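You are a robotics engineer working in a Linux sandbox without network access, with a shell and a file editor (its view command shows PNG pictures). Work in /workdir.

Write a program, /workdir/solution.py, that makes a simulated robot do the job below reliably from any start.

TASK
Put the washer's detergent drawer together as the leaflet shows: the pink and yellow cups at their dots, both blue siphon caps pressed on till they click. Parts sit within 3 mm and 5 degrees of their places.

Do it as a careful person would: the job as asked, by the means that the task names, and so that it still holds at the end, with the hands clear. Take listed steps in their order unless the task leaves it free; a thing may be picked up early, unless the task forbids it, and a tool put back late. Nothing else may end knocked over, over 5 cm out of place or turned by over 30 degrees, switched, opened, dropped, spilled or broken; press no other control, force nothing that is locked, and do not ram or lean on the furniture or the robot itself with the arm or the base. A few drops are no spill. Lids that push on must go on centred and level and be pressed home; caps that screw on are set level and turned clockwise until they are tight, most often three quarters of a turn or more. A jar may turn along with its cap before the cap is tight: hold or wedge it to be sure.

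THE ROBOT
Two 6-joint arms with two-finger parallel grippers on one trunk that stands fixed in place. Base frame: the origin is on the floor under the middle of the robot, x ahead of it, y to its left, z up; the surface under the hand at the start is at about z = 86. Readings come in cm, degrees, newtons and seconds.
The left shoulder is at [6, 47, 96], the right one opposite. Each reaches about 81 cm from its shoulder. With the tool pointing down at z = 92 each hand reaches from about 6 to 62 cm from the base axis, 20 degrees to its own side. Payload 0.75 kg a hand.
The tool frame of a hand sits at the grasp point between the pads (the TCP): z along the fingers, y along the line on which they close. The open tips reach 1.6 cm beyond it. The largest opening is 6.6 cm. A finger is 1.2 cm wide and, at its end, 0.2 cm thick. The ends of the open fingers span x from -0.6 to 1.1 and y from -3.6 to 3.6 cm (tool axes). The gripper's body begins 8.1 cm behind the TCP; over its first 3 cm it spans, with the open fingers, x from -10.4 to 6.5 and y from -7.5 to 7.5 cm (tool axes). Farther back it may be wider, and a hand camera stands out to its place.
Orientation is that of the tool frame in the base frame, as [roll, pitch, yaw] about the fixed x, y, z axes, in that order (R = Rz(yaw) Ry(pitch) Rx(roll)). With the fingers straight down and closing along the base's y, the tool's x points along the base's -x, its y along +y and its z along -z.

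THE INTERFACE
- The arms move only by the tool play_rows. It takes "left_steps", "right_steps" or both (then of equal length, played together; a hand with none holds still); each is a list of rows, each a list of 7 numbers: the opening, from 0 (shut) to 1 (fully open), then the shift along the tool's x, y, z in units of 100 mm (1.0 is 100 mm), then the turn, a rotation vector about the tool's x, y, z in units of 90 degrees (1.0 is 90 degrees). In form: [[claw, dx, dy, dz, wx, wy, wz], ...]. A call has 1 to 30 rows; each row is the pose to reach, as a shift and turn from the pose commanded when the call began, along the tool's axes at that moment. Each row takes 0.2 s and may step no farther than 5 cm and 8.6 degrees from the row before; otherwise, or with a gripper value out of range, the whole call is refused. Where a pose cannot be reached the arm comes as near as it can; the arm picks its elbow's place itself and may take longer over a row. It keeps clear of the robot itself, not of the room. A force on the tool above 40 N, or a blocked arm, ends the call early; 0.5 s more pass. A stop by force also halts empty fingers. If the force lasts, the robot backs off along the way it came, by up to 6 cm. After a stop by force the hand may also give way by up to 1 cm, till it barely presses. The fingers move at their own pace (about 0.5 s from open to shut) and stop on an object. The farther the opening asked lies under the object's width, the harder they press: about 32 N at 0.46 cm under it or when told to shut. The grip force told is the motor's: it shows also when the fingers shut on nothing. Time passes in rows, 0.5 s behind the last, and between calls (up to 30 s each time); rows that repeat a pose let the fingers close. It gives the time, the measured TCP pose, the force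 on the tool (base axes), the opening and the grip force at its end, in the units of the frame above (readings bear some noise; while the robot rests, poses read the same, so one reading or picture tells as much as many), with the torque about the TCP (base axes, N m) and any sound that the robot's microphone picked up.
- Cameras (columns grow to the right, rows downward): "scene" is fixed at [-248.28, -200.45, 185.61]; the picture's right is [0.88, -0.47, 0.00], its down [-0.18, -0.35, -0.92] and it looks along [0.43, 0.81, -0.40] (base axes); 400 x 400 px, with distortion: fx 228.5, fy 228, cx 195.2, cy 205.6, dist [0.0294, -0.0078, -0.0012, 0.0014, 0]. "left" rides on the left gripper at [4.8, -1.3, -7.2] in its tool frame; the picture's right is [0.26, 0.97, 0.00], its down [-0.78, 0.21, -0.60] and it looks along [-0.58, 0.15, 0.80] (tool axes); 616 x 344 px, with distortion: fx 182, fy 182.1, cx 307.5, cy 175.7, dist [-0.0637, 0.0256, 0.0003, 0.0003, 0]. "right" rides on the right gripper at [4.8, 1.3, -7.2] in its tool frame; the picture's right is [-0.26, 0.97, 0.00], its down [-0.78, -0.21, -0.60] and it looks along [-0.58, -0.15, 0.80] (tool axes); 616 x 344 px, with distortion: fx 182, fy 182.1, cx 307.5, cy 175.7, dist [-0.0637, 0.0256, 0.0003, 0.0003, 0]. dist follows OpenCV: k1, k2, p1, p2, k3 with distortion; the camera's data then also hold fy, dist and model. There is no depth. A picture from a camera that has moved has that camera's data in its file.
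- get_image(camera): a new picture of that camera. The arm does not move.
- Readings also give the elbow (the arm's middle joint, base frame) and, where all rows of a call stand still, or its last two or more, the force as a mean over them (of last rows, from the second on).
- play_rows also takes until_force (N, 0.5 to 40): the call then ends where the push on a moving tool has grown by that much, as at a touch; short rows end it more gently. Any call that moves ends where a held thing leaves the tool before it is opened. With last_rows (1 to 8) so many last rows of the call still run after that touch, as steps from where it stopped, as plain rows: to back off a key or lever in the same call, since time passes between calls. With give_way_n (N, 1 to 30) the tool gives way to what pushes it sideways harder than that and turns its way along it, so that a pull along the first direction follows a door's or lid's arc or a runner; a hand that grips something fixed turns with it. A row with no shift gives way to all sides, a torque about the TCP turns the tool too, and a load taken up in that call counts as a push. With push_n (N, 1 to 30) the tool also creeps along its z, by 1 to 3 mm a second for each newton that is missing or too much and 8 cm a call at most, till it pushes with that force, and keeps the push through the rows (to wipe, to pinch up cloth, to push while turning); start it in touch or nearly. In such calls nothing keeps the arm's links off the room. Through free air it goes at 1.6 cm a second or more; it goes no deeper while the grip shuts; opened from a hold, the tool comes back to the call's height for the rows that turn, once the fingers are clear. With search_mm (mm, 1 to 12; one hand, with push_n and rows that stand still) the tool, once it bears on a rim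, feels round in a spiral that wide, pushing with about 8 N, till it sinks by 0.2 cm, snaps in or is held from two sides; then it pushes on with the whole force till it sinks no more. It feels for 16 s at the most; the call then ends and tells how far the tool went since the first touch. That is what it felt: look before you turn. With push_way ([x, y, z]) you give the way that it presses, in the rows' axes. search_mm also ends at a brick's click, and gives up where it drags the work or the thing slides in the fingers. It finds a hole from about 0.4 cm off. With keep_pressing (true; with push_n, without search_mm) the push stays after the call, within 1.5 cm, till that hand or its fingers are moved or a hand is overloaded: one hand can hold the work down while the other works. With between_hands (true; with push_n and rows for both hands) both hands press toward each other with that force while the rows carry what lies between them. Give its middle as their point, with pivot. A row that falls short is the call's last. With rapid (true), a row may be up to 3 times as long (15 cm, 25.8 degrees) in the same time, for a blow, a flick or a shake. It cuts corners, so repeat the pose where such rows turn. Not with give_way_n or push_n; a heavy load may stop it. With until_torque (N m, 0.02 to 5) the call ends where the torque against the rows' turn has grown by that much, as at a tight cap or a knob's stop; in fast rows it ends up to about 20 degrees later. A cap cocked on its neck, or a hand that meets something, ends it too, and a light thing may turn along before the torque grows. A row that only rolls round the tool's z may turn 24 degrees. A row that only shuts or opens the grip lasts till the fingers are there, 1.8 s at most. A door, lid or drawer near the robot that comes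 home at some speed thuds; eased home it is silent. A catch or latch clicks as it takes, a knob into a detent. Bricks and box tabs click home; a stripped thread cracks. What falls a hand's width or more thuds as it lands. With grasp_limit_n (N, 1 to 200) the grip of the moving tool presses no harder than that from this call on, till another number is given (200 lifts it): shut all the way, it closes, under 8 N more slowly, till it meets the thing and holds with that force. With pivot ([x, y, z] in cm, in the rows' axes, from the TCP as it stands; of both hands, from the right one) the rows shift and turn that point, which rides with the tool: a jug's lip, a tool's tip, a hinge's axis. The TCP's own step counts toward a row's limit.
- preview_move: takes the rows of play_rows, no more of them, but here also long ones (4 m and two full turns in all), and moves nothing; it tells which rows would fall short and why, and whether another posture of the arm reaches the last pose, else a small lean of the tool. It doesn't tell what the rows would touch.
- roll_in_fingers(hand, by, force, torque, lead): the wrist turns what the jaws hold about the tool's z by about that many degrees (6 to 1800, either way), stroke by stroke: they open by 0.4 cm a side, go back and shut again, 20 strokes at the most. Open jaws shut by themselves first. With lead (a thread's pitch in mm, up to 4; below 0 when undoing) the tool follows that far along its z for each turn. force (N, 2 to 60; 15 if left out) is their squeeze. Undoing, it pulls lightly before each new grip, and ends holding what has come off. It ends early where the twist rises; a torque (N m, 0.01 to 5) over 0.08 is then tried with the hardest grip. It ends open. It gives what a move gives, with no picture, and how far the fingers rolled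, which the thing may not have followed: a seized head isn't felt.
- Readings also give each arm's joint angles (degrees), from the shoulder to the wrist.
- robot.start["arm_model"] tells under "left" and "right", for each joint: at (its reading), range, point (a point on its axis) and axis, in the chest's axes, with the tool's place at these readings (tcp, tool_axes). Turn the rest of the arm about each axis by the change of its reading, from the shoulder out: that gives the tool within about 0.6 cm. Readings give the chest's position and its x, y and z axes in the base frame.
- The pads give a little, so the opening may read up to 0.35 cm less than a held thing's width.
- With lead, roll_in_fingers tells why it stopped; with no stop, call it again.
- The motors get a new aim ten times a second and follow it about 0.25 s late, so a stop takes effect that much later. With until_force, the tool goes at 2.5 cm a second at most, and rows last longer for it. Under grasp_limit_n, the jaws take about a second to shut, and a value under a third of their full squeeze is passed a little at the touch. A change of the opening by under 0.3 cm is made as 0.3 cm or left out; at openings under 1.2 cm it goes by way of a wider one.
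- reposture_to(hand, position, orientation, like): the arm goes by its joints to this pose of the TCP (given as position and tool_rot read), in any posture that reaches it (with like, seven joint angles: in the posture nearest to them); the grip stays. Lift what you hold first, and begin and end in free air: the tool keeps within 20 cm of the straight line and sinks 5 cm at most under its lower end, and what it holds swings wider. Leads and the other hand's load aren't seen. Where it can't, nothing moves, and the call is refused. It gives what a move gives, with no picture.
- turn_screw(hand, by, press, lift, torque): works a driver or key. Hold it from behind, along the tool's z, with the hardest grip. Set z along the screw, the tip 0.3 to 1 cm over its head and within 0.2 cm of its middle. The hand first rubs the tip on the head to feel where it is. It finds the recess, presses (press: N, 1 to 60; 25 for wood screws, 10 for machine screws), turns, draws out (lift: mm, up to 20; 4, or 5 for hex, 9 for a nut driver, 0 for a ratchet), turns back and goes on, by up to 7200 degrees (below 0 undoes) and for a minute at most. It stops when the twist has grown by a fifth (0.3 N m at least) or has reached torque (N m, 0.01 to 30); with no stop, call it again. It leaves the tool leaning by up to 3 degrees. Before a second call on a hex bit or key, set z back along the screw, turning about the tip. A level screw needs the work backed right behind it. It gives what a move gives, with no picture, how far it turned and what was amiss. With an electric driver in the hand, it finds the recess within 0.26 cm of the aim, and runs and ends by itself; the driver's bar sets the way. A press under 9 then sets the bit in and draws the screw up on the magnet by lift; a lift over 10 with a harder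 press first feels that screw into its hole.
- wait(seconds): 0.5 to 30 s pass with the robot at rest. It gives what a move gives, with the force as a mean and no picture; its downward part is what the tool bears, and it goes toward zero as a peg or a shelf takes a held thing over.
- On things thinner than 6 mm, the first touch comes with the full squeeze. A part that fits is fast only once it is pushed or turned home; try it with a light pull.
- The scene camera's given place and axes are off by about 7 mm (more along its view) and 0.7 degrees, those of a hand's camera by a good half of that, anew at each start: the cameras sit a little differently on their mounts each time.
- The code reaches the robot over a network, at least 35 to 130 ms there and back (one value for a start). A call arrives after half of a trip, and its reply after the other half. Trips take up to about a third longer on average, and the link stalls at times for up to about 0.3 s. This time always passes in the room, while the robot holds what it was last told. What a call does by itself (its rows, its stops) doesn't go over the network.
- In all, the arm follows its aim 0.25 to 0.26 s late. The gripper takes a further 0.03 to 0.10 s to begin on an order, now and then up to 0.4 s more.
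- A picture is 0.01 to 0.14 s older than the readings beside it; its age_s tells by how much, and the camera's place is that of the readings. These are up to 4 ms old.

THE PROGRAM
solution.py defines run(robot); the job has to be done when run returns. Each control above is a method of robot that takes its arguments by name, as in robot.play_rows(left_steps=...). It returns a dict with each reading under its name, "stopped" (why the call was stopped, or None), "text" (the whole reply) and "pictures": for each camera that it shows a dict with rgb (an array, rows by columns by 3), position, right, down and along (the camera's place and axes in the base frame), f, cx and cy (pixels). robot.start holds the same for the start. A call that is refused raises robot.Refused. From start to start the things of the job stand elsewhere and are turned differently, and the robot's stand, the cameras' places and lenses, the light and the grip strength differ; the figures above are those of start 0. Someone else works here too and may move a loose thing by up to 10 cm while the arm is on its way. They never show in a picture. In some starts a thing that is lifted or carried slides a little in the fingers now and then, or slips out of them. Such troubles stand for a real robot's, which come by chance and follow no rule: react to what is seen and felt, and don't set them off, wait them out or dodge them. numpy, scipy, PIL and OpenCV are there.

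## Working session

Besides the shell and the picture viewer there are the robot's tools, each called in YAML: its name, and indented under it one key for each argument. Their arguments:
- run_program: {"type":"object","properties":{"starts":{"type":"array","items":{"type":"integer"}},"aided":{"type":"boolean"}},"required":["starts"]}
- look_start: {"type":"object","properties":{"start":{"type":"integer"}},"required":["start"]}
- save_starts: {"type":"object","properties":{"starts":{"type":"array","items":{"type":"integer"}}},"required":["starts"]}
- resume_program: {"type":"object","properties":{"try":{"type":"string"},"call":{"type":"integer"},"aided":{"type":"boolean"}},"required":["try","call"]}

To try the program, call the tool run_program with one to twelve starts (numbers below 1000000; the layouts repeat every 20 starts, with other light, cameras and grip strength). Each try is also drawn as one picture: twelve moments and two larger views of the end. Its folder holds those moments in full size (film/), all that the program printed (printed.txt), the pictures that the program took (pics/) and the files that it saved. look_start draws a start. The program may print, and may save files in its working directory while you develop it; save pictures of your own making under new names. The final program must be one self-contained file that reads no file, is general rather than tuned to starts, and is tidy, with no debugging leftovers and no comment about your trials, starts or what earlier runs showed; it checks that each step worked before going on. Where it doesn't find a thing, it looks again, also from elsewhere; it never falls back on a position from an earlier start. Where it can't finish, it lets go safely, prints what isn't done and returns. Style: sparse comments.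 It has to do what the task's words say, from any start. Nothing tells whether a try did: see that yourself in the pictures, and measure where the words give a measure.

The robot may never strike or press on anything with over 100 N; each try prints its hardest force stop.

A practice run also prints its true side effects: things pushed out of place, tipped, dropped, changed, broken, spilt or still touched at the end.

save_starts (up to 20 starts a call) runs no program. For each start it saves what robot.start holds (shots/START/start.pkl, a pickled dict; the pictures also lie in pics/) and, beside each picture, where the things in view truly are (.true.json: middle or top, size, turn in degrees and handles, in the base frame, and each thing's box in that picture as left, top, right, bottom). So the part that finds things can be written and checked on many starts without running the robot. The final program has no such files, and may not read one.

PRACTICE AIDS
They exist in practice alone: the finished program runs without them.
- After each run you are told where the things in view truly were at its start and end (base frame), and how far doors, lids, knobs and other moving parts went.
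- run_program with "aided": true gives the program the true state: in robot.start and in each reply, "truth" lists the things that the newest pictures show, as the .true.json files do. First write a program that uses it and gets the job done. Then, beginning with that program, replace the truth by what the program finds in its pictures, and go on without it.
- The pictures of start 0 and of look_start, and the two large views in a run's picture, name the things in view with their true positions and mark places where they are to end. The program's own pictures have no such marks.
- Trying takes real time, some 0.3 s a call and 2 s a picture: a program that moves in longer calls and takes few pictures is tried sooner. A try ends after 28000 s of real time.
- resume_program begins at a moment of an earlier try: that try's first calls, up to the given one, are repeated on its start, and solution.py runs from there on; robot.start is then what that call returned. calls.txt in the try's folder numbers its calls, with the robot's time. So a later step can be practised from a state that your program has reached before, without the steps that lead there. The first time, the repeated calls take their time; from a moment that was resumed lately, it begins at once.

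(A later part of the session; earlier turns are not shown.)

```bash
cd /workdir && cat runs/033_start91/notes.txt | tail -70 | cut -c1-220
```

```text
[543] ANCHOR 246.83 57.11 1.20
[544] look ['advance', 'sits'] strainer 0.26 [-0.04 -0.02 -0.03  0.08 -0.03 -0.01]
[544] SITS strainer 0.26 [-3.98 -2.37  7.44 67.35 67.17 67.85] 0.23
[546] J left 3.20 True [0.066, 0.094, -0.046, -0.17, -0.119, 0.066, -1.0, -1.0, 1.0, 1.0, -1.0, -1.0, -1.0, -1.0, 1.0, 1.0, -1.0, -1.0, 0.002, -0.074, 0.128, -0.058, -0.277, 0.182, -0.029, -0.036, 0.245, 0.072, -0.03, -0
[547] look ['sits', 'expect'] shell 0.70 [ 0.03  0.04 -0.05  0.11  0.11 -0.18]
[547] ANCHOR 122.24 35.57 -1.20
[548] look ['advance', 'sits'] strainer 0.31 [ 0.31 -0.43 -0.3  -8.32 -1.35 -6.83]
[548] SITS strainer 0.31 [-4.27 -2.07  6.99 56.97 63.25 65.44] 0.21
[548] TROUBLE the strainer is not in its seat
[548] MARK next strainer
[549] J left 3.20 True [-0.161, 0.059, 0.127, 0.21, -0.122, -0.15, 1.0, 1.0, -1.0, -1.0, 1.0, 1.0, 1.0, 1.0, -1.0, -1.0, 1.0, 1.0, 0.022, -0.046, 0.128, -0.058, -0.313, 0.202, -0.029, -0.036, 0.231, 0.021, -0.03, -0.099,
[550] OPTIONS strainer [ 0.43 18.47] [0.3  6.49] [ 0.31 14.57] [ 0.68 41.79]
[550] LOCATE strainer 0 0.68
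[551] J left 3.20 True [-0.016, -0.017, 0.085, -0.08, 0.061, -0.071, -1.0, 1.0, -1.0, -1.0, -1.0, -1.0, -1.0, 1.0, -1.0, -1.0, -1.0, -1.0, 0.022, -0.046, 0.166, 0.005, -0.313, 0.202, -0.078, -0.018, 0.231, 0.021, -0.067,
[552] look ['sits', 'expect'] shell 0.62 [ 0.01 -0.    0.08  0.24  0.08  0.06]
[552] ANCHOR 197.38 53.66 1.20
[553] look ['advance', 'sits'] strainer 0.53 [ 0.48 -0.01 -0.07 -0.69  0.23  5.4 ]
[553] SITS strainer 0.53 [ -0.37   1.94   0.1   64.48  59.48 -68.04] 0.12
[554] J left 3.20 True [0.021, 0.184, -0.321, 0.163, 0.129, -0.085, 1.0, 1.0, -1.0, -1.0, 1.0, 1.0, 1.0, 1.0, -1.0, -1.0, 1.0, 1.0, 0.017, -0.046, 0.192, -0.019, -0.295, 0.18, -0.078, -0.023, 0.231, 0.021, -0.067, -0.144
[555] look ['sits', 'expect'] shell 0.51 [-0.07 -0.06  0.03 -0.23 -0.01 -0.11]
[555] ANCHOR 208.67 82.16 1.20
[556] look ['advance', 'sits'] strainer 0.49 [-0.79  0.71 -0.23  2.32  6.5  -0.18]
[556] SITS strainer 0.49 [  0.19   2.29   0.93  70.68  63.39 -66.69] 0.30
[558] J left 3.20 True [-0.102, 0.183, -0.229, 0.117, 0.286, -0.264, -1.0, -1.0, 1.0, 1.0, -1.0, -1.0, -1.0, -1.0, 1.0, 1.0, -1.0, -1.0, 0.017, -0.046, 0.096, 0.03, -0.295, 0.18, -0.071, 0.032, 0.231, 0.021, -0.028, -0.1
[559] look ['sits', 'expect'] shell 0.58 [ 0.06  0.08 -0.07  0.29 -0.02 -0.1 ]
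[559] ANCHOR 87.92 6.31 6.00
[560] look ['advance', 'sits'] strainer 0.38 [ 0.18 -0.05  0.24 -0.93  1.46  1.01]
[560] SITS strainer 0.38 [  0.17   2.06   0.78  71.43  64.16 -64.58] 0.21
[560] PLAN strainer strainer 13.34 left 90 1.40 [33.46 31.76]
[561] J left 3.20 True [-0.003, -0.27, 0.598, 0.202, -0.462, 0.044, 1.0, 1.0, -1.0, -1.0, 1.0, -1.0, 1.0, 1.0, -1.0, -1.0, 1.0, -1.0, -0.014, 0.009, 0.096, 0.03, -0.209, 0.101, -0.071, 0.032, 0.162, 0.056, -0.028, -0.169
[562] look ['take', 'expect'] strainer 0.40 [ 0.2   0.42 -0.36  0.02  1.23  0.55]
[563] J left 1.50 True [0.043, 0.288, -0.038, 0.098, 0.029, 0.127, -1.0, 1.0, 1.0, 1.0, -1.0, 1.0, -1.0, 1.0, 1.0, 1.0, -1.0, 1.0, -0.014, 0.009, 0.246, 0.09, -0.209, 0.114, -0.073, -0.049, 0.162, 0.056, -0.167, -0.169, 
[564] look ['take', 'expect'] strainer 0.36 [-0.14 -0.04  0.13 -0.31 -1.07  0.02]
[565] J left 0.70 True [-0.105, -0.189, -0.87, 0.086, 0.484, 0.175, 1.0, -0.288, 1.0, -1.0, -1.0, 1.0, 1.0, -0.288, 1.0, -1.0, -1.0, 1.0, -0.001, 0.009, 0.246, 0.09, -0.2, 0.114, -0.073, 0.037, 0.151, 0.086, -0.167, -0.1
[566] look ['move', 'take'] strainer 0.39 [ 0.6  -0.03 -0.05  1.74 -4.08 -4.02]
[566] grip miss [-0.07  0.45 -0.8   3.81  3.53 -2.1 ]
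[567] J left 0.70 True [0.003, 0.239, 0.085, -0.214, -0.272, -0.253, 1.0, -1.0, 1.0, -1.0, -1.0, -1.0, 1.0, -1.0, 1.0, -1.0, -1.0, -1.0, -0.001, 0.009, 0.246, 0.142, 0.09, 0.114, -0.135, 0.037, -0.149, 0.086, -0.167, -0.
[568] look ['move', 'take'] strainer 0.45 [ 0.13  0.15  0.08 -1.77 -1.98 -3.34]
[568] grip miss [-0.4   0.01  0.35  1.85  3.49  2.1 ]
[569] J left 0.70 True [0.061, -0.009, 0.107, -0.064, -0.279, 0.019, -1.0, -1.0, 1.0, 1.0, -1.0, 1.0, -1.0, -1.0, 1.0, 1.0, -1.0, 1.0, -0.001, 0.152, 0.246, 0.014, -0.073, -0.037, -0.133, 0.037, -0.098, 0.086, -0.167, -0
[570] look ['move', 'take'] strainer 0.30 [ 0.17 -0.09 -0.17 -0.02 -0.58 -0.08]
[570] grip miss [ 0.02  0.19 -0.07  0.43 -0.04  0.09]
[571] width 0.89 1.40 19.40
[571] TROUBLE the grip on the strainer missed
[573] J left 1.20 True [-0.174, -0.102, 0.028, 0.089, 0.155, -0.218, -0.809, -0.505, -1.0, 1.0, 1.0, -1.0, -0.809, -0.505, -1.0, 1.0, 1.0, -1.0, 0.036, 0.147, 0.246, 0.014, -0.241, -0.037, -0.133, 0.037, -0.034, 0.047, -
[573] MARK next strainer
[574] J left 3.20 True [-0.073, -0.052, 0.462, 0.018, -0.319, -0.379, -1.0, 1.0, 1.0, 1.0, -1.0, 1.0, -1.0, 1.0, 1.0, 1.0, -1.0, 1.0, 0.036, 0.147, 0.254, 0.014, -0.241, -0.103, -0.133, 0.037, -0.034, 0.074, -0.12, -0.01
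[575] look ['sits', 'expect'] shell 0.57 [ 0.65  0.02  0.3   0.04 -0.85  2.4 ]
[575] ANCHOR 167.49 46.83 1.20
[576] look ['advance', 'sits'] strainer 0.47 [ 0.01  0.23 -0.25  3.2   0.29  0.06]
[576] SITS strainer 0.47 [ -0.73  -2.05  -0.07 -62.45  65.31  69.51] 0.18
[577] J left 3.20 True [0.167, -0.05, -0.128, 0.221, -0.075, -0.051, 1.0, 1.0, 1.0, 0.317, -1.0, 1.0, 1.0, 1.0, 1.0, 0.317, -1.0, 1.0, 0.014, 0.147, 0.254, 0.014, -0.336, -0.103, -0.133, 0.022, 0.105, 0.079, -0.12, -0.12
[578] look ['sits', 'expect'] shell 0.58 [-0.09 -0.08 -0.03 -0.46  0.01 -0.02]
[578] ANCHOR 227.76 65.93 6.00
[579] look ['advance', 'sits'] strainer 0.54 [-0.31  0.12  0.03  1.56 -0.18  2.69]
[579] SITS strainer 0.54 [ -0.87  -2.1    0.21 -59.8   67.77  70.68] 0.26
[581] J left 3.20 True [-0.077, -0.0, 0.113, 0.045, 0.006, -0.047, -1.0, 1.0, 1.0, 1.0, -1.0, -1.0, -1.0, 1.0, 1.0, 1.0, -1.0, -1.0, 0.014, 0.147, 0.254, 0.014, -0.359, -0.103, -0.083, 0.007, 0.066, 0.079, -0.12, -0.144,
[582] look ['sits', 'expect'] shell 0.62 [ 0.08  0.04  0.03  0.14 -0.03 -0.21]
[582] ANCHOR 76.02 11.25 1.20
[583] look ['advance', 'sits'] strainer 0.31 [-0.1  -0.25  0.21 -3.01 -0.06 -0.55]
[583] SITS strainer 0.31 [ -0.63  -1.94   0.26 -62.21  65.86  72.43] 0.26
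[583] PLAN strainer strainer 15.14 left 90 1.40 [30.26 32.24]
[584] J left 3.20 True [-0.011, -0.223, 0.374, 0.063, -0.359, 0.274, 1.0, 1.0, -1.0, -1.0, 1.0, -1.0, 1.0, 1.0, -1.0, -1.0, 1.0, -1.0, -0.009, 0.147, 0.254, 0.014, -0.357, -0.117, -0.083, 0.007, 0.1, 0.093, -0.12, -0.144
[585] look ['take', 'expect'] strainer 0.43 [-0.13 -0.02  0.04  0.55  0.32 -1.78]
[586] J left 1.50 True [0.086, 0.115, 0.136, 0.03, 0.062, 0.097, -1.0, 1.0, 1.0, 1.0, -1.0, -1.0, -1.0, 1.0, 1.0, 1.0, -1.0, -1.0, -0.009, 0.147, 0.366, 0.032, -0.357, -0.035, -0.087, -0.06, 0.1, 0.093, -0.228, -0.144, 5
[587] look ['take', 'expect'] strainer 0.30 [-0.   -0.06 -0.2  -0.05  0.16  0.04]
[587] TROUBLE the strainer is not where it was
[589] J left 1.20 True [-0.007, 0.178, -0.235, 0.072, 0.212, -0.031, -0.557, 0.652, -1.0, 1.0, 1.0, -1.0, -0.557, 0.652, -1.0, 1.0, 1.0, -1.0, 0.016, 0.147, 0.366, 0.032, -0.338, -0.006, -0.087, -0.026, 0.141, 0.102, -0.
[591] J left 3.20 True [-0.185, -0.12, -0.169, -0.069, 0.174, -0.242, -1.0, -1.0, 1.0, 1.0, 1.0, 1.0, -1.0, -1.0, 1.0, 1.0, 1.0, 1.0, 0.016, 0.147, 0.296, 0.032, -0.338, -0.015, -0.087, -0.026, 0.141, 0.124, -0.164, -0.1
[591] real 2021.93 cpu 599.34 sim 1442.50
```

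```bash
cd /workdir && cat dev/n.sh; cat dev/tr.py; grep -v '] J ' runs/033_start91/notes.txt | awk -F'[][]' '$2>=318 && $2<=400' | cut -c1-170 | head -120
```

```text
#!/bin/bash
# usage: n.sh RUN [pattern]  -> compact notes
grep -E "${2:-.}" runs/$1/notes.txt | grep -Ev "^(left_|right_|time_s|left joints|right joints|chest|heard)" | sed 's/  */ /g; s/\[ /[/g; s/ \]/]/g; s/\b0\././g' | cut -c1-${3:-150}
# usage: tr.py RUN "name|name" n n n
import re
exec(open('dev/ana.py').read())
L=load(sys.argv[1]); ns=list(map(int,sys.argv[3:]))
for e in L:
    if e['k']=='pic' and e['n'] in ns and e.get('truth'):
        print(e['n'],[{k:v for k,v in t.items() if k not in ('box','handles')} for t in e['truth'] if re.search(sys.argv[2],t['name'])])
[318] MARK next gate
[320] look ['sits', 'expect'] shell 0.63 [ 0.16 -0.03 -0.05 -0.25 -0.09 -0.03]
[320] ANCHOR 289.06 136.84 -1.20
[321] look ['advance', 'sits'] gate 0.76 [ 0.14  0.02 -0.19  0.78 -0.2   0.03]
[321] SITS gate 0.76 [ 0.1  -0.02 -0.17  0.73 -0.17  0.03] 0.77
[321] MARK next strainer
[321] PLAN strainer strainer 2.59 left 30 2.80 None
[323] look ['take', 'expect'] strainer 0.41 [ 0.04  0.19  0.1   0.15 -0.04  0.16]
[325] look ['take', 'expect'] strainer 0.33 [-0.09  0.14  0.16  0.16  0.12  0.04]
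[327] look ['move', 'take'] strainer 0.21 [-0.06  0.17  0.05  0.13  0.02 -0.03]
[327] grip miss [-0.13  0.1  -0.02 -0.13 -0.3  -0.12]
[328] width 2.71 2.80 15.60
[330] look ['place', 'move'] strainer 0.26 [-0. -0.  0. -0.  0. -0.]
[331] REPLY stopped in row 6 (left hand): the held thing left the tool; the commanded pose is now the measured one ['heard: thud, thud']
[331] TROUBLE the strainer slipped out
[333] MARK next strainer
[335] OPTIONS strainer [0.35 8.26] [0.19 3.2 ] [ 0.62 26.65] [0 0]
[335] LOCATE strainer 0 0.62
[335] PLAN strainer panel 4.15 left 40 1.40 [47.35 -2.13]
[337] look ['take', 'expect'] panel 0.58 [-0.43 -0.58  0.96 -1.11 -0.16 -0.84]
[339] RECAL panel
[339] look ['take', 'expect'] panel 0.59 [-0.06  1.27  0.04  1.2  -1.48  0.18]
[341] look ['move', 'take'] panel 0.57 [-0.17  0.74  0.19  0.12 -0.14  0.9 ]
[341] grip miss [0.01 0.24 0.89 0.88 0.31 0.56]
[343] look ['move', 'take'] panel 0.42 [-0.2   0.32  0.1  -0.33  0.18 -0.2 ]
[343] grip miss [-0.11  0.09  0.41 -0.39  0.53  0.12]
[345] look ['move', 'take'] panel 0.49 [-0.13  0.04  0.12 -0.15  0.06  0.14]
[345] grip miss [ 0.06  0.26  0.19 -0.11  0.51  0.01]
[346] width 1.35 1.40 27.00
[348] look ['place', 'move'] panel 0.34 [-0.14 -0.06 -0.04 -0.51  0.85 -0.21]
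[350] look ['move', 'set_down'] panel 0.51 [ 0.01  0.02 -0.69  0.6   0.18  0.21]
[355] look ['set_down', 'expect'] panel 0.55 [-0.3  -0.25 -0.26 -0.08  1.07 -2.5 ]
[355] MARK next strainer
[355] PLAN strainer shell 0.00 left 0 0.30 [32.71 15.08]
[357] look ['take', 'expect'] shell 0.58 [ 0.47 -0.15 -0.28 -0.77 -0.59  0.17]
[357] ANCHOR 298.25 158.73 -1.20
[359] look ['take', 'expect'] shell 0.53 [ 0.08 -0.08  0.02  0.05 -0.08  0.04]
[359] ANCHOR 241.59 151.87 -1.20
[361] look ['move', 'take'] shell 0.55 [ 0.07 -0.09 -0.01  0.1  -0.01  0.07]
[361] grip miss [ 0.06  0.2  -0.21 -0.27 -0.31 -0.12]
[363] look ['move', 'take'] shell 0.54 [ 0.05 -0.14  0.02  0.03 -0.    0.01]
[363] grip miss [ 0.17  0.19  0.12  0.01  0.19 -0.16]
[364] width 0.26 0.30 32.50
[368] look ['slide', 'expect'] shell 0.58 [-0.11 -0.14  0.01 -0.58 -0.02  0.24]
[368] ANCHOR 155.32 52.02 -1.20
[368] MARK next strainer
[368] PLAN strainer strainer 3.73 right 30 2.80 None
[372] look ['take', 'expect'] strainer 0.03 [ 0.16  0.29 -0.01  0.5  -0.35 -0.16]
[372] TROUBLE the strainer is not where it was
[372] MARK next strainer
[374] OPTIONS strainer [ 0.41 20.92] [ 0.37 22.99] [ 0.31 13.77] [0 0]
[374] LOCATE strainer 0 0.41
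[376] OPTIONS strainer [ 0.33 17.42] [ 0.39 22.85] [0.23 3.9 ] [0 0]
[376] LOCATE strainer 1 0.36
[378] OPTIONS strainer [ 0.3  11.58] [0.23 6.78] [ 0.34 13.21] [0 0]
[378] LOCATE strainer 2 0.36
[382] OPTIONS strainer [ 0.44 25.79] [ 0.31 12.41] [ 0.48 16.64] [0 0]
[382] LOCATE strainer 3 0.44
[382] PLAN strainer strainer 0.14 left 5 2.80 None
[385] look ['take', 'expect'] strainer 0.30 [ 0.12  0.63 -0.46  2.4  -0.01  0.15]
[387] look ['take', 'expect'] strainer 0.25 [-0.19  0.02  0.05 -0.02  0.12  0.03]
[387] TROUBLE the strainer is not where it was
[389] MARK next strainer
[392] OPTIONS strainer [ 0.41 28.62] [ 0.44 20.1 ] [ 0.4  31.21] [ 0.68 34.54]
[392] LOCATE strainer 0 0.68
[395] look ['sits', 'expect'] shell 0.60 [ 0.06 -0.06  0.07  0.09 -0.2   0.02]
[395] ANCHOR 208.49 40.80 -1.20
[396] look ['advance', 'sits'] strainer 0.29 [ 0.02  0.02 -0.02 -0.03  0.04 -0.  ]
[396] SITS strainer 0.29 [-4.01 -2.49  7.62 67.22 66.83 67.43] 0.16
[399] look ['sits', 'expect'] shell 0.65 [ 0.01 -0.25  0.08 -0.26 -0.18 -0.11]
[399] ANCHOR 258.83 64.03 -1.20
[400] look ['advance', 'sits'] strainer 0.27 [-0.01 -0.01 -0.02  0.05 -0.04 -0.01]
[400] SITS strainer 0.27 [-4.01 -2.49  7.62 67.22 66.83 67.43] 0.20
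```

```bash
cd /workdir && cat src/o_job.py
```

```text
class Job(Hands):
    """Puts the parts into the shell in the leaflet's order."""

    def __init__(self, robot):
        super().__init__(robot)
        self.seats, self.done, self.released, self.clicked = dict(SEATS), [], set(), set()
        self.presses, self.troubles, self.doubts = [], [], {}
        self.penalty = {name: np.zeros((2, len(kind.grasps))) for name, kind in KINDS.items()}

    def planner(self):
        loose = {t.name: t.pose() for t in self.known() if t.carrier is not self.shell}
        riding = {t.name: t.local() for t in self.known() if t.carrier is self.shell}
        held = next((t.name for t in self.known() if t.carrier in self.arms), None)
        return Planner(self.arms, loose, riding, {n: T for n, T in self.seats.items() if n not in self.done}, self.field, self.penalty, held)

    def read_dots(self):
        """Learn from above the shell which dot has which colour."""
        shell, spots = self.shell, np.array([[x, CHANNEL, FLOOR] for x in DOTS])
        arm = self.inspect(apply(shell.pose(), spots.mean(0)), 21, -Z) or self.busy
        self.expect(arm, shell)

        def vote(T):
            uv = self.view.project(apply(inv(arm.camera()) @ T, spots[:, None] + [[0, 0, 0], X, -X, Y, -Y]))
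            pink, yellow = [self.view.pick(self.view.tone[colour] * self.view.free, uv).mean(1) for colour in CUPS]
            return (pink - yellow) @ [1, -1]

        twin = shell.pose() @ SHELL.twins[0]
        note('DOTS', float(vote(shell.pose())), float(vote(twin)))
        if abs(vote(twin)) > abs(vote(shell.pose())) + 0.3:
            shell.rest(twin, 0.5, 2)
        if abs(vote(shell.pose())) < 0.3:
            shell.forget()
            raise Lost('the dots cannot be seen')
        self.dots, shell.sided = list(CUPS)[::int(np.sign(vote(shell.pose())))], True
        self.seats.update({colour: shift(spot) for colour, spot in zip(self.dots, spots)})

    def orient(self, cap):
        """Look at an end of a lying cap, to learn which one is open."""
        for end in sorted((1, -1), key=lambda end: end * cap.pose()[0, 2]):
            arm = self.inspect(cap.middle(), 13, -end * cap.pose()[:3, 2] - 1.1 * Z)
            if arm:
                self.expect(arm, cap)
                T = inv(arm.camera()) @ cap.pose() @ shift((1 + end) * 1.85 * Z)
                ring = np.array([rot(Z, a)[:, 0] for a in range(0, 360, 20)])
                inner, outer = [np.median(self.view.pick(self.view.smooth.mean(2), self.view.project(apply(T, r * ring))[None])) for r in (0.3, 0.78)]
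                facing = angle(end * T[:3, 2], -T[:3, 3])
                note('END', cap.name, end, facing, float(inner / outer))
                if facing < 68:
                    if (inner < 0.8 * outer) == (end > 0):
                        cap.rest(cap.pose() @ shift(3.7 * Z) @ pose(rot(Y, 180)), 0.2, 2)
                    cap.sided = True
                    return

    def sits(self, part):
        """Look whether a part is in its seat; in doubt, look again from better places."""
        arm, seat, scores = self.busy, self.seats[part.name], []
        for again in (None, [0.3, 0, -1], [0.3, 0.6, -1], [0.3, -0.6, -1])[part.kind in (GATE, STRAINER):]:
            if again:
                part.doubt(*part.jolt())
                arm = self.inspect(part.middle(), 16, again) or arm
            seen = self.expect(arm, self.shell)
            score = self.look(arm, part)[0] or 0
            scores.append(score)
            miss = log6(inv(seat @ part.kind.nearest(seat, part.local())) @ part.local())
            limits = [0.5, 0.5, 0.6, 7.5, 7.5, 360] if part.kind is CAP else [0.3] * 3 + [2.7 if part.kind is COVER else 4.5] * 3
            seated = rate(self.view, part.kind, inv(arm.camera()) @ self.shell.pose() @ seat, spread(0.08, 0.08, 0.08, 0.5, 0.5, 0.6),
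                          self.screens(arm, part))[0]
            note('SITS', part.name, score, miss, float(seated))
            clear = score > GOOD or len(scores) > 2 and min(scores) > FAIR
            if clear and (seen or again) and ((np.abs(miss) < limits).all() or again and seated > max(GOOD, 0.78 * score)):
                part.put(shift([np.clip((part.local() - seat)[0, 3], -0.1, 0.1), 0, 0]) @ seat, self.shell, 0.07, 0.04, 0.04, 0.4, 0.4, 0.6)
                return True
        if not clear:
            part.upset()
            part.forget()
            raise Lost(f'the {part.name} is not in its seat')
        return False

    def place(self, part):
        """Do the next pick and place that brings a part nearer to its seat."""
        lying = part.kind is CAP and not part.carrier and tipped(part.pose()) > 45
        if lying and not part.sided:
            self.orient(part)
        mover, way, spot = self.planner().choose(part.name, blind=lying and not part.sided)
        note('PLAN', part.name, mover, way.cost, way.arm.side, way.grasp.tilt, way.grasp.width, None if spot is None else spot[:2, 3])
        try:
            self.move(self.things[mover], way, spot)
        except Trouble as trouble:
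            alike = [g.width == way.grasp.width and abs(g.tilt - way.grasp.tilt) <= 10 for g in KINDS[mover].grasps]
            self.penalty[mover][self.arms.index(way.arm)] += (1.5 if isinstance(trouble, Lost) else 5) * np.array(alike)
            raise

    def move(self, thing, way, spot):
        arm = way.arm
        if thing.carrier is not arm:
            self.take(thing, way)
            self.released.discard(thing.name)
            self.clicked.discard(thing.name)
            if thing is self.shell:
                return self.slide(arm, spot)
            self.lift(arm, 3)
            self.look(arm, thing)
        if spot is not None:
            return self.set_down(arm, thing, spot)
        base = self.things[self.dots[thing.name == 'cap 2']] if thing.kind is CAP else self.shell
        seat, clicks = self.seats[thing.name], arm.clicks
        self.fit_in(arm, thing, base, seat if base is self.shell else shift((seat[2, 3] - FLOOR) * Z))
        self.released.add(thing.name)
        if arm.clicks > clicks:
            self.clicked.add(thing.name)

    def advance(self, part):
        """One step toward having a part in its seat."""
        shell = self.shell
        for thing in dict.fromkeys((shell, *self.things.values())):
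            if thing.base is None and (thing.last is not None or thing in (part, shell)) and not self.locate(thing):
                if thing is part and part.name in self.released:
                    part.put(self.seats[part.name], shell, 0.1, 0.1, 0.1, 1, 1, 1)
                    self.doubts[part.name] = 'could not be seen in its seat'
                elif thing in (part, shell):
                    thing.upset()
                    raise Trouble(f'the {thing.name} cannot be found')
                thing.last = None
        if part.perched:
            part.put(inv(shell.pose()) @ part.pose(), shell, 0.4, 0.4, 0.4, 4, 4, 4)
        if not self.dots:
            self.read_dots()
        elif part.carrier is not shell or part.name not in self.doubts and not self.sits(part):
            self.place(part)
        elif part.kind is CAP and part.name not in self.clicked and self.presses.count(part.name) < 3:
            if self.press(part):
                self.clicked.add(part.name)
            self.presses.append(part.name)
        else:
            if part.kind is CAP and part.name not in self.clicked:
                self.doubts[part.name] = 'was pressed, but not heard to click'
            self.done.append(part.name)
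            part.fixed = True

    def recover(self):
        """Bring the working hand to a state from which any step can start."""
        arm = self.busy
        if arm is None:
            return
        thing = self.held(arm)
        if thing and (thing is self.shell or arm.empty()):
            thing.upset()
            thing.forget()
            arm.grasp = None
        if not arm.grasp and arm.opening < min(6, arm.width + 0.3):
            arm.fingers(arm.width + 1)
        rise = BENCH + 13 - arm.pose()[2, 3]
        if rise > 2:
            with suppress(Trouble):
                self.lift(arm, rise)

    def install(self, part):
        for attempt in range(24):
            if attempt % 8 == 7 and part.found() and not part.carrier:
                part.forget()
            mark('next ' + part.name)
            try:
                self.advance(part)
            except Trouble as trouble:
                note('TROUBLE', trouble)
                self.troubles.append(str(trouble))
                self.recover()
            if part.name in self.done or len(self.troubles) > 20:
                break
        return part.name in self.done

    def review(self):
        """Look the whole drawer over, and take up again any part that no longer shows in its seat."""
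        arm = self.inspect(self.shell.middle(), 22, -Z) or self.busy
        self.expect(arm, self.shell)
        scores = {name: self.track(arm, self.view, self.things[name]) for name in ('cover', 'gate', 'strainer', 'panel')}
        note('REVIEW', *[x for item in scores.items() for x in item])
        for name, score in scores.items():
            if score is not None and score < FAIR:
                self.done.remove(name)
                self.things[name].fixed = False
                self.install(self.things[name])

    def leave(self):
        """Put down whatever is still held, and take the hands away."""
        for arm in self.arms:
            for _ in range(3):
                with suppress(Trouble):
                    if self.held(arm):
                        thing = self.held(arm)
                        self.set_down(arm, thing, self.planner().aside(thing.name)[2])
        for _ in range(3):
            with suppress(Trouble):
                self.recover()
                self.park()

    def work(self):
        try:
            self.survey()
            if all(self.install(self.things[name]) for name in SEATS):
                self.review()
        except Trouble as trouble:
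            self.troubles.append(str(trouble))
        self.leave()
        for name, doubt in self.doubts.items():
            print(f'The {name} {doubt}.')
        left = [name for name in SEATS if name not in self.done]
        if left:
            print('Not done:', ', '.join(left) + '.', *[f'Last trouble: {text}.' for text in self.troubles[-1:]])
        elif not self.doubts:
            print('All parts are fitted.')
```

```bash
cd /workdir && export OMP_NUM_THREADS=1 && python dev/tr.py 033_start91 "strainer|shell|panel" 322 323 327 330 332 333 334 335 337 339 348 355 357 368 372 374 | cut -c1-600; cat dev/last.py | head -40
```

```text
323 [{'name': 'detergent drawer shell', 'centre': [49.8, 19.4, 88.6], 'size': [22.9, 12.0, 5.2], 'yaw': -92.0, 'tilt': 0, 'foot_top_z': [86.0, 91.2]}, {'name': 'strainer plate', 'centre': [36.5, -6.0, 89.4], 'size': [1.4, 5.6, 5.9], 'yaw': -86.0, 'tilt': 0, 'foot_top_z': [86.5, 92.4]}, {'name': 'front panel', 'centre': [43.1, -8.9, 89.5], 'size': [2.3, 14.0, 7.0], 'yaw': -1.0, 'tilt': 0, 'foot_top_z': [86.0, 93.0]}]
327 [{'name': 'detergent drawer shell', 'centre': [49.8, 19.4, 88.6], 'size': [22.9, 12.0, 5.2], 'yaw': -92.0, 'tilt': 0, 'foot_top_z': [86.0, 91.2]}, {'name': 'strainer plate', 'centre': [36.5, -6.2, 89.4], 'size': [1.4, 5.6, 5.9], 'yaw': -86.0, 'tilt': 3, 'foot_top_z': [86.4, 92.4]}, {'name': 'front panel', 'centre': [43.1, -8.9, 89.5], 'size': [2.3, 14.0, 7.0], 'yaw': -1.0, 'tilt': 0, 'foot_top_z': [86.0, 93.0]}]
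330 [{'name': 'detergent drawer shell', 'centre': [49.8, 19.4, 88.6], 'size': [22.9, 12.0, 5.2], 'yaw': -92.0, 'tilt': 0, 'foot_top_z': [86.0, 91.2]}, {'name': 'strainer plate', 'centre': [36.4, -6.2, 91.9], 'size': [1.4, 5.6, 5.9], 'yaw': -86.0, 'tilt': 4, 'foot_top_z': [88.9, 94.9]}, {'name': 'front panel', 'centre': [43.1, -8.9, 89.5], 'size': [2.3, 14.0, 7.0], 'yaw': -1.0, 'tilt': 0, 'foot_top_z': [86.0, 93.0]}]
335 [{'name': 'detergent drawer shell', 'centre': [49.8, 19.4, 88.6], 'size': [22.9, 12.0, 5.2], 'yaw': -92.0, 'tilt': 0, 'foot_top_z': [86.0, 91.2]}, {'name': 'strainer plate', 'centre': [16.6, -25.0, 0.5], 'size': [1.4, 5.6, 5.9], 'yaw': 113.0, 'tilt': 83, 'foot_top_z': [-0.5, 1.6]}, {'name': 'front panel', 'centre': [43.1, -8.9, 89.5], 'size': [2.3, 14.0, 7.0], 'yaw': -1.0, 'tilt': 0, 'foot_top_z': [86.0, 93.0]}]
337 [{'name': 'detergent drawer shell', 'centre': [49.8, 19.4, 88.6], 'size': [22.9, 12.0, 5.2], 'yaw': -92.0, 'tilt': 0, 'foot_top_z': [86.0, 91.2]}, {'name': 'strainer plate', 'centre': [16.6, -25.0, 0.5], 'size': [1.4, 5.6, 5.9], 'yaw': 113.0, 'tilt': 83, 'foot_top_z': [-0.5, 1.6]}, {'name': 'front panel', 'centre': [43.1, -8.9, 89.5], 'size': [2.3, 14.0, 7.0], 'yaw': -1.0, 'tilt': 0, 'foot_top_z': [86.0, 93.0]}]
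339 [{'name': 'detergent drawer shell', 'centre': [49.8, 19.4, 88.6], 'size': [22.9, 12.0, 5.2], 'yaw': -92.0, 'tilt': 0, 'foot_top_z': [86.0, 91.2]}, {'name': 'strainer plate', 'centre': [16.6, -25.0, 0.5], 'size': [1.4, 5.6, 5.9], 'yaw': 113.0, 'tilt': 83, 'foot_top_z': [-0.5, 1.6]}, {'name': 'front panel', 'centre': [43.1, -8.9, 89.5], 'size': [2.3, 14.0, 7.0], 'yaw': -1.0, 'tilt': 0, 'foot_top_z': [86.0, 93.0]}]
348 [{'name': 'detergent drawer shell', 'centre': [49.8, 19.4, 88.6], 'size': [22.9, 12.0, 5.2], 'yaw': -92.0, 'tilt': 0, 'foot_top_z': [86.0, 91.2]}, {'name': 'strainer plate', 'centre': [16.6, -25.0, 0.5], 'size': [1.4, 5.6, 5.9], 'yaw': 113.0, 'tilt': 83, 'foot_top_z': [-0.5, 1.6]}, {'name': 'front panel', 'centre': [43.0, -8.6, 92.1], 'size': [2.3, 14.0, 7.0], 'yaw': -1.0, 'tilt': 2, 'foot_top_z': [88.5, 95.7]}]
355 [{'name': 'detergent drawer shell', 'centre': [49.8, 19.4, 88.6], 'size': [22.9, 12.0, 5.2], 'yaw': -92.0, 'tilt': 0, 'foot_top_z': [86.0, 91.2]}, {'name': 'strainer plate', 'centre': [16.6, -25.0, 0.5], 'size': [1.4, 5.6, 5.9], 'yaw': 113.0, 'tilt': 83, 'foot_top_z': [-0.5, 1.6]}, {'name': 'front panel', 'centre': [49.6, -2.6, 89.5], 'size': [2.3, 14.0, 7.0], 'yaw': 40.0, 'tilt': 0, 'foot_top_z': [86.0, 93.0]}]
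357 [{'name': 'detergent drawer shell', 'centre': [49.8, 19.4, 88.6], 'size': [22.9, 12.0, 5.2], 'yaw': -92.0, 'tilt': 0, 'foot_top_z': [86.0, 91.2]}, {'name': 'strainer plate', 'centre': [16.6, -25.0, 0.5], 'size': [1.4, 5.6, 5.9], 'yaw': 113.0, 'tilt': 83, 'foot_top_z': [-0.5, 1.6]}, {'name': 'front panel', 'centre': [49.6, -2.6, 89.5], 'size': [2.3, 14.0, 7.0], 'yaw': 40.0, 'tilt': 0, 'foot_top_z': [86.0, 93.0]}]
368 [{'name': 'detergent drawer shell', 'centre': [33.5, 15.4, 88.6], 'size': [22.9, 12.0, 5.2], 'yaw': -89.0, 'tilt': 0, 'foot_top_z': [86.0, 91.2]}, {'name': 'strainer plate', 'centre': [16.6, -25.0, 0.5], 'size': [1.4, 5.6, 5.9], 'yaw': 113.0, 'tilt': 83, 'foot_top_z': [-0.5, 1.6]}, {'name': 'front panel', 'centre': [49.6, -2.6, 89.5], 'size': [2.3, 14.0, 7.0], 'yaw': 40.0, 'tilt': 0, 'foot_top_z': [86.0, 93.0]}]
372 [{'name': 'detergent drawer shell', 'centre': [33.5, 15.4, 88.6], 'size': [22.9, 12.0, 5.2], 'yaw': -89.0, 'tilt': 0, 'foot_top_z': [86.0, 91.2]}, {'name': 'strainer plate', 'centre': [16.6, -25.0, 0.5], 'size': [1.4, 5.6, 5.9], 'yaw': 113.0, 'tilt': 83, 'foot_top_z': [-0.5, 1.6]}, {'name': 'front panel', 'centre': [49.6, -2.6, 89.5], 'size': [2.3, 14.0, 7.0], 'yaw': 40.0, 'tilt': 0, 'foot_top_z': [86.0, 93.0]}]
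374 [{'name': 'detergent drawer shell', 'centre': [33.5, 15.4, 88.6], 'size': [22.9, 12.0, 5.2], 'yaw': -89.0, 'tilt': 0, 'foot_top_z': [86.0, 91.2]}, {'name': 'strainer plate', 'centre': [16.6, -25.0, 0.5], 'size': [1.4, 5.6, 5.9], 'yaw': 113.0, 'tilt': 83, 'foot_top_z': [-0.5, 1.6]}, {'name': 'front panel', 'centre': [49.6, -2.6, 89.5], 'size': [2.3, 14.0, 7.0], 'yaw': 40.0, 'tilt': 0, 'foot_top_z': [86.0, 93.0]}]
# usage: last.py RUN [n ...]  -> sheet of pictures with overlays (default: last 4)
exec(open('dev/ana.py').read())
L=load(sys.argv[1]); P=pics(L)
args=[a for a in sys.argv[2:] if a.lstrip('-').isdigit()]; flags=[a for a in sys.argv[2:] if a not in args]
sel=[e for e in P if str(e['n']) in args] or P[-4:]
ims=[]
for e in sel:
    J,arm=after(L,e); A=before(e)[1]; v=A.picture(); arm.q=A.q; arm.reading=A.reading
    sc=2.2 if 'z' in flags else 1.3
    im=big(v,sc) if 'raw' in flags else draw(J,arm,v,sc)
    if "z" in flags: im=crop(im,np.array([308,165])*sc,*((520,400) if "s" in flags else (800,520)))
    ims.append(im)
sheet(ims,(3 if "s" in flags else 2) if len(ims)>1 else 1,labels=[f"{e['n']} {e['tag'][-40:]}" for e in sel])
```

```bash
cd /workdir && cat src/n_hands.py
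```

```text
class Hands(Crew):
    """Picks things up, puts them down and fits them into the shell."""

    def hover(self, arm, tool, rises):
        """Go above a tool pose, by the first of the rises that leaves room."""
        scene, load = self.scene(), self.load(arm)
        postures = [q for q in (raised(arm.chain, tool, rise) for rise in rises) if q is not None]
        if not postures:
            raise Trouble('a pose is out of reach')
        self.travel(arm, max(postures, key=lambda q: min(0.8, *scene.room(arm.chain, q, arm.span(), load))))

    def take(self, thing, way):
        arm, grasp, kind = way.arm, way.grasp, thing.kind
        grip = inv(thing.pose()) @ way.tools[0]
        arm.opening = 6.6
        self.hover(arm, way.tools[0], (6, 8, 11))
        self.expect(arm, thing)
        scene, q = self.scene(), arm.chain.ik(thing.pose() @ grip)
        if q is None:
            raise Trouble('a pose is out of reach')
        arm.opening = max(np.minimum(6.6, grasp.width + np.array([kind.slack, 1.3, NARROW])), key=lambda o: min(0.25, scene.room(arm.chain, q, o)[0]))
        arm.line(shift(2.3 * Z) @ thing.pose() @ grip, stride=1.5)
        self.expect(arm, thing)
        for _ in range(3):
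            arm.line(thing.pose() @ grip, stride=0.7)
            self.look(arm, thing)
            note('grip miss', log6(inv(thing.pose() @ grip) @ arm.pose()))
            if np.abs(log6(inv(thing.pose() @ grip) @ arm.pose())[:3]).max() < 0.2:
                break
        before = inv(arm.pose()) @ thing.pose()
        arm.fingers(0, grasp_limit_n=kind.force)
        note('width', arm.width, grasp.width, arm.reply[arm.side + '_grip_force'])
        if not -0.5 < arm.width - grasp.width < 0.6:
            thing.doubt(*thing.jolt())
            thing.upset()
            raise Lost(f'the grip on the {thing.name} missed')
        ideal = inv(grasp.tool) @ kind.nearest(inv(grasp.tool), before)
        slip = log6(shift(-PAD) @ before @ inv(ideal) @ shift(PAD)) * [1, 0, 1, 0, 1, 0]
        thing.put(shift(PAD) @ exp6(slip) @ shift(-PAD) @ ideal, arm, 0.08, 0.04, 0.08, 0.7, 1.2, 0.7)
        arm.grasp, thing.fallen = grasp, False

    def lift(self, arm, rise):
        q = raised(arm.chain, arm.pose(), rise)
        if q is None:
            raise Trouble('a pose is out of reach')
        arm.line(shift(1.5 * Z) @ arm.pose(), arm.chain.fk(q), stride=1.2)
        self.check_grip(arm)

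    def steer(self, arm, thing, *poses, **options):
        """Move the held thing through poses."""
        went = arm.line(*[T @ inv(thing.local()) for T in poses], **options)
        self.check_grip(arm)
        return went

    def carry(self, arm, thing, T, rise, rises):
        """Take the held thing above T; gives its turn about T that suits the arm."""
        way = best_way(Holds([arm], thing.kind, T, rise, False, self.scene(), [arm.grasp]))
        if way.cost == np.inf:
            raise Trouble(f'the {thing.name} cannot be put there')
        turn = thing.kind.nearest(T, way.tools[0] @ thing.local())
        self.hover(arm, T @ turn @ inv(thing.local()), rises)
        thing.doubt(0.06, 0.01, 0.08, 0.2, 1, 0.2)
        return turn

    def release(self, arm):
        width, arm.grasp = arm.width, None
        arm.fingers(width + RELEASE + 0.1)

    def set_down(self, arm, thing, spot):
        T = spot @ self.carry(arm, thing, spot, 3, (3, 5))
        self.look(arm, thing)
        self.steer(arm, thing, shift(0.1 * Z) @ T, stride=0.7, free=False)
        T, hooked = thing.pose(), arm.grasp.fee
        self.release(arm)
        thing.rest(T, 0.3, 10 if thing.kind is CAP else 3)
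        thing.upset()
        arm.fingers(arm.opening + 0.5)
        if hooked:
            arm.line(arm.pose() @ shift(-2 * Z))
        self.lift(arm, 5)
        if hooked:
            thing.forget()
        else:
            self.expect(arm, thing)

    def slide(self, arm, spot):
        shell = self.shell
        self.steer(arm, shell, *shift(0.25 * Z) @ sweep(shell.pose(), spot), spot, stride=1.5, free=False)
        T = shell.pose()
        self.release(arm)
        shell.rest(T, 0.3, 2)
        self.lift(arm, 6)
        self.expect(arm, shell)

    def insert(self, arm, thing, base, seat, side, nudge):
        """Lower a thing into its seat on base: one edge dips in first and finds its wall, the rest follows as it levels."""
        travel, lean, nod, aside, stops, enough, shy, rails = ENTRIES[thing.kind]
        slant = np.array([np.sign(nod) * side, side, 0]) * aside

        def go(*steps, touching=True):
            poses = [shift(seat[:3, 3] + push * slant + height * Z + (nudge + shy * X) * (height > travel - 1)) @
                     pose(rot([-lean, nod, 0], side * tilt) @ seat[:3, :3]) for height, push, tilt in steps]
            went = self.steer(arm, thing, *[base.pose() @ T for T in poses], stride=0.3 if len(steps) > 1 else 0.6, free=not touching,
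                              **{'until_force': 18} if touching else {})
            if touching:
                self.shell.doubt(0.1, 0.1, 0, 0, 0, 0.7)
                thing.doubt(0.04, 0.01, 0.04, 0.3, 1, 0.3)
            self.look(arm, *dict.fromkeys((self.shell, base, thing)))
            miss = (inv(base.pose()) @ thing.pose() - poses[-1])[:3, 3]
            note('GO', thing.name, np.array(steps[-1]), 'miss', miss, log6(inv(base.pose()) @ thing.pose() @ inv(poses[-1]))[3:], 'F', arm.reply[arm.side + '_wrist_force'][2])
            return miss if went else miss + 9 * Z

        def passed(steps):
            height = steps[-1][0]
            for _ in range(3 if rails and height == travel else 1):
                astray, _, short = go(*steps)
                if abs(astray) < 0.17 or short > 0.38:
                    break
            if rails and height > 0 and abs(astray) > 0.45:
                return False
            if rails and 0.6 < short < travel - 1 and height == 0:
                short = go((-0.8, 0, 0))[2] - 0.8
            return short < (0.38 if height else enough) or rails and height > 0 and height + short < travel - 1

        for _ in range(4):
            if (np.abs(go((travel + 0.55 + (0.08 if shy else 0.04) * lean, -1, 1), touching=False)) < [0.12, 0.14, 0.4]).all():
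                break
        stages = [[(height, 0, 0)] for height in (*stops, 0)]
        if lean:
            depth = max(travel - 0.9, 0)
            stages = [[(travel, -1, 1)], [(travel - 0.05, 0.6, 1), ((travel + depth) / 2, 0.8, 0.5), (depth, 0.9, 0)], *stages]
        if all(map(passed, stages)):
            return True
        self.steer(arm, thing, shift((BENCH + seat[2, 3] + travel + 1 - thing.pose()[2, 3] + FLOOR) * Z) @ thing.pose(), free=False)
        thing.doubt(*np.multiply(0.6, thing.jolt()))
        self.shell.doubt(0.2, 0.2, 0, 0, 0, 1)
        self.look(arm, self.shell, thing)
        return False

    def fit_in(self, arm, thing, base, seat):
        shell = self.shell
        seat = seat @ self.carry(arm, thing, base.pose() @ seat, 6, BENCH + RIM_HEIGHT - (base.pose() @ seat)[2, 3] + np.array([2, 3.5, 5]))
        self.expect(arm, shell)
        self.look(arm, *dict.fromkeys((base, thing)))
        mark('above ' + thing.name)
        tool = base.pose() @ seat @ inv(thing.local())
        side = np.sign(-tool[:3, 2] @ base.pose()[:3, 1] + 1e-6)
        lean, nod = ENTRIES[thing.kind][1:3]
        leant = [base.pose() @ shift(seat[:3, 3] + 6 * Z) @ pose(rot([-lean, nod, 0], s) @ seat[:3, :3]) @ inv(thing.local()) for s in (side, -side)]
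        strain = arm.chain.strain(arm.chain.solve(np.array(leant)))
        sides = [s for s, cost in zip((side, -side), strain) if cost <= strain.min() + 2]
        unsure = unit(tool[:3, 0] @ base.pose()[:3, :3] * [1, 1, 0]) if thing.kind is CAP else X
        for side, step in zip(sides * 4, (0, 0, 0.15, -0.15)):
            if self.insert(arm, thing, base, seat, side, step * unsure):
                break
            arm.grasp = thing.kind.grasp_like(inv(thing.local()), arm.grasp.width)
            if abs(arm.grasp.tilt) > 45:
                raise Trouble(f'the {thing.name} has turned in the fingers')
        else:
            raise Trouble(f'the {thing.name} does not go in')
        self.release(arm)
        thing.put(inv(shell.pose()) @ base.pose() @ seat, shell, 0.12, 0.12, 0.3, 2, 2, 1.5)
        shell.doubt(0.05, 0.05, 0, 0, 0, 0.3)
        self.lift(arm, 4.5)

    def press(self, thing):
        """Press a cap home with the shut fingertips; tells whether it clicked."""
        scene, top = self.scene(), apply(thing.pose(), 3.7 * Z)
        aims = [(tilt, aimed(yaw, tilt, top) @ shift([-0.39 - 0.04 * min(tilt, 10), 0, -1.6])) for yaw in range(0, 360, 15) for tilt in range(0, 36, 5)]
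        options = [(arm.chain.strain(q) + (tilt / 20) ** 2 + 0.5 * (arm is not self.busy), arm, T, q)
                   for arm in self.arms for (tilt, T), q in zip(aims, arm.chain.solve(np.array([T for _, T in aims])))]
        for cost, arm, tool, q in sorted(options, key=first):
            if cost == np.inf:
                raise Trouble(f'the {thing.name} is out of reach')
            if scene.room(arm.chain, q, 0)[1] > 1.5:
                break
        note('press', arm.side, cost, tipped(tool @ pose(rot(X, 180))))
        arm.opening = 3.5
        self.hover(arm, tool, (2.5, 4))
        self.expect(arm, self.shell)
        self.look(arm, thing)
        tool = shift(apply(thing.pose(), 3.7 * Z) - top) @ tool
        arm.opening, clicks = 0, arm.clicks
        arm.line(shift(Z) @ tool, hold=3)
        if arm.line(shift(-0.1 * Z) @ tool, stride=0.4, free=False):
            note('touch', arm.reading[:3, 3], np.array(arm.reply[arm.side + '_wrist_force']))
            arm.bear_down()
        self.lift(arm, 3)
        arm.fingers(4)
        self.shell.doubt(0.4, 0.4, 0, 0, 0, 1.5)
        self.look(arm, self.shell, thing)
        return arm.clicks > clicks
```

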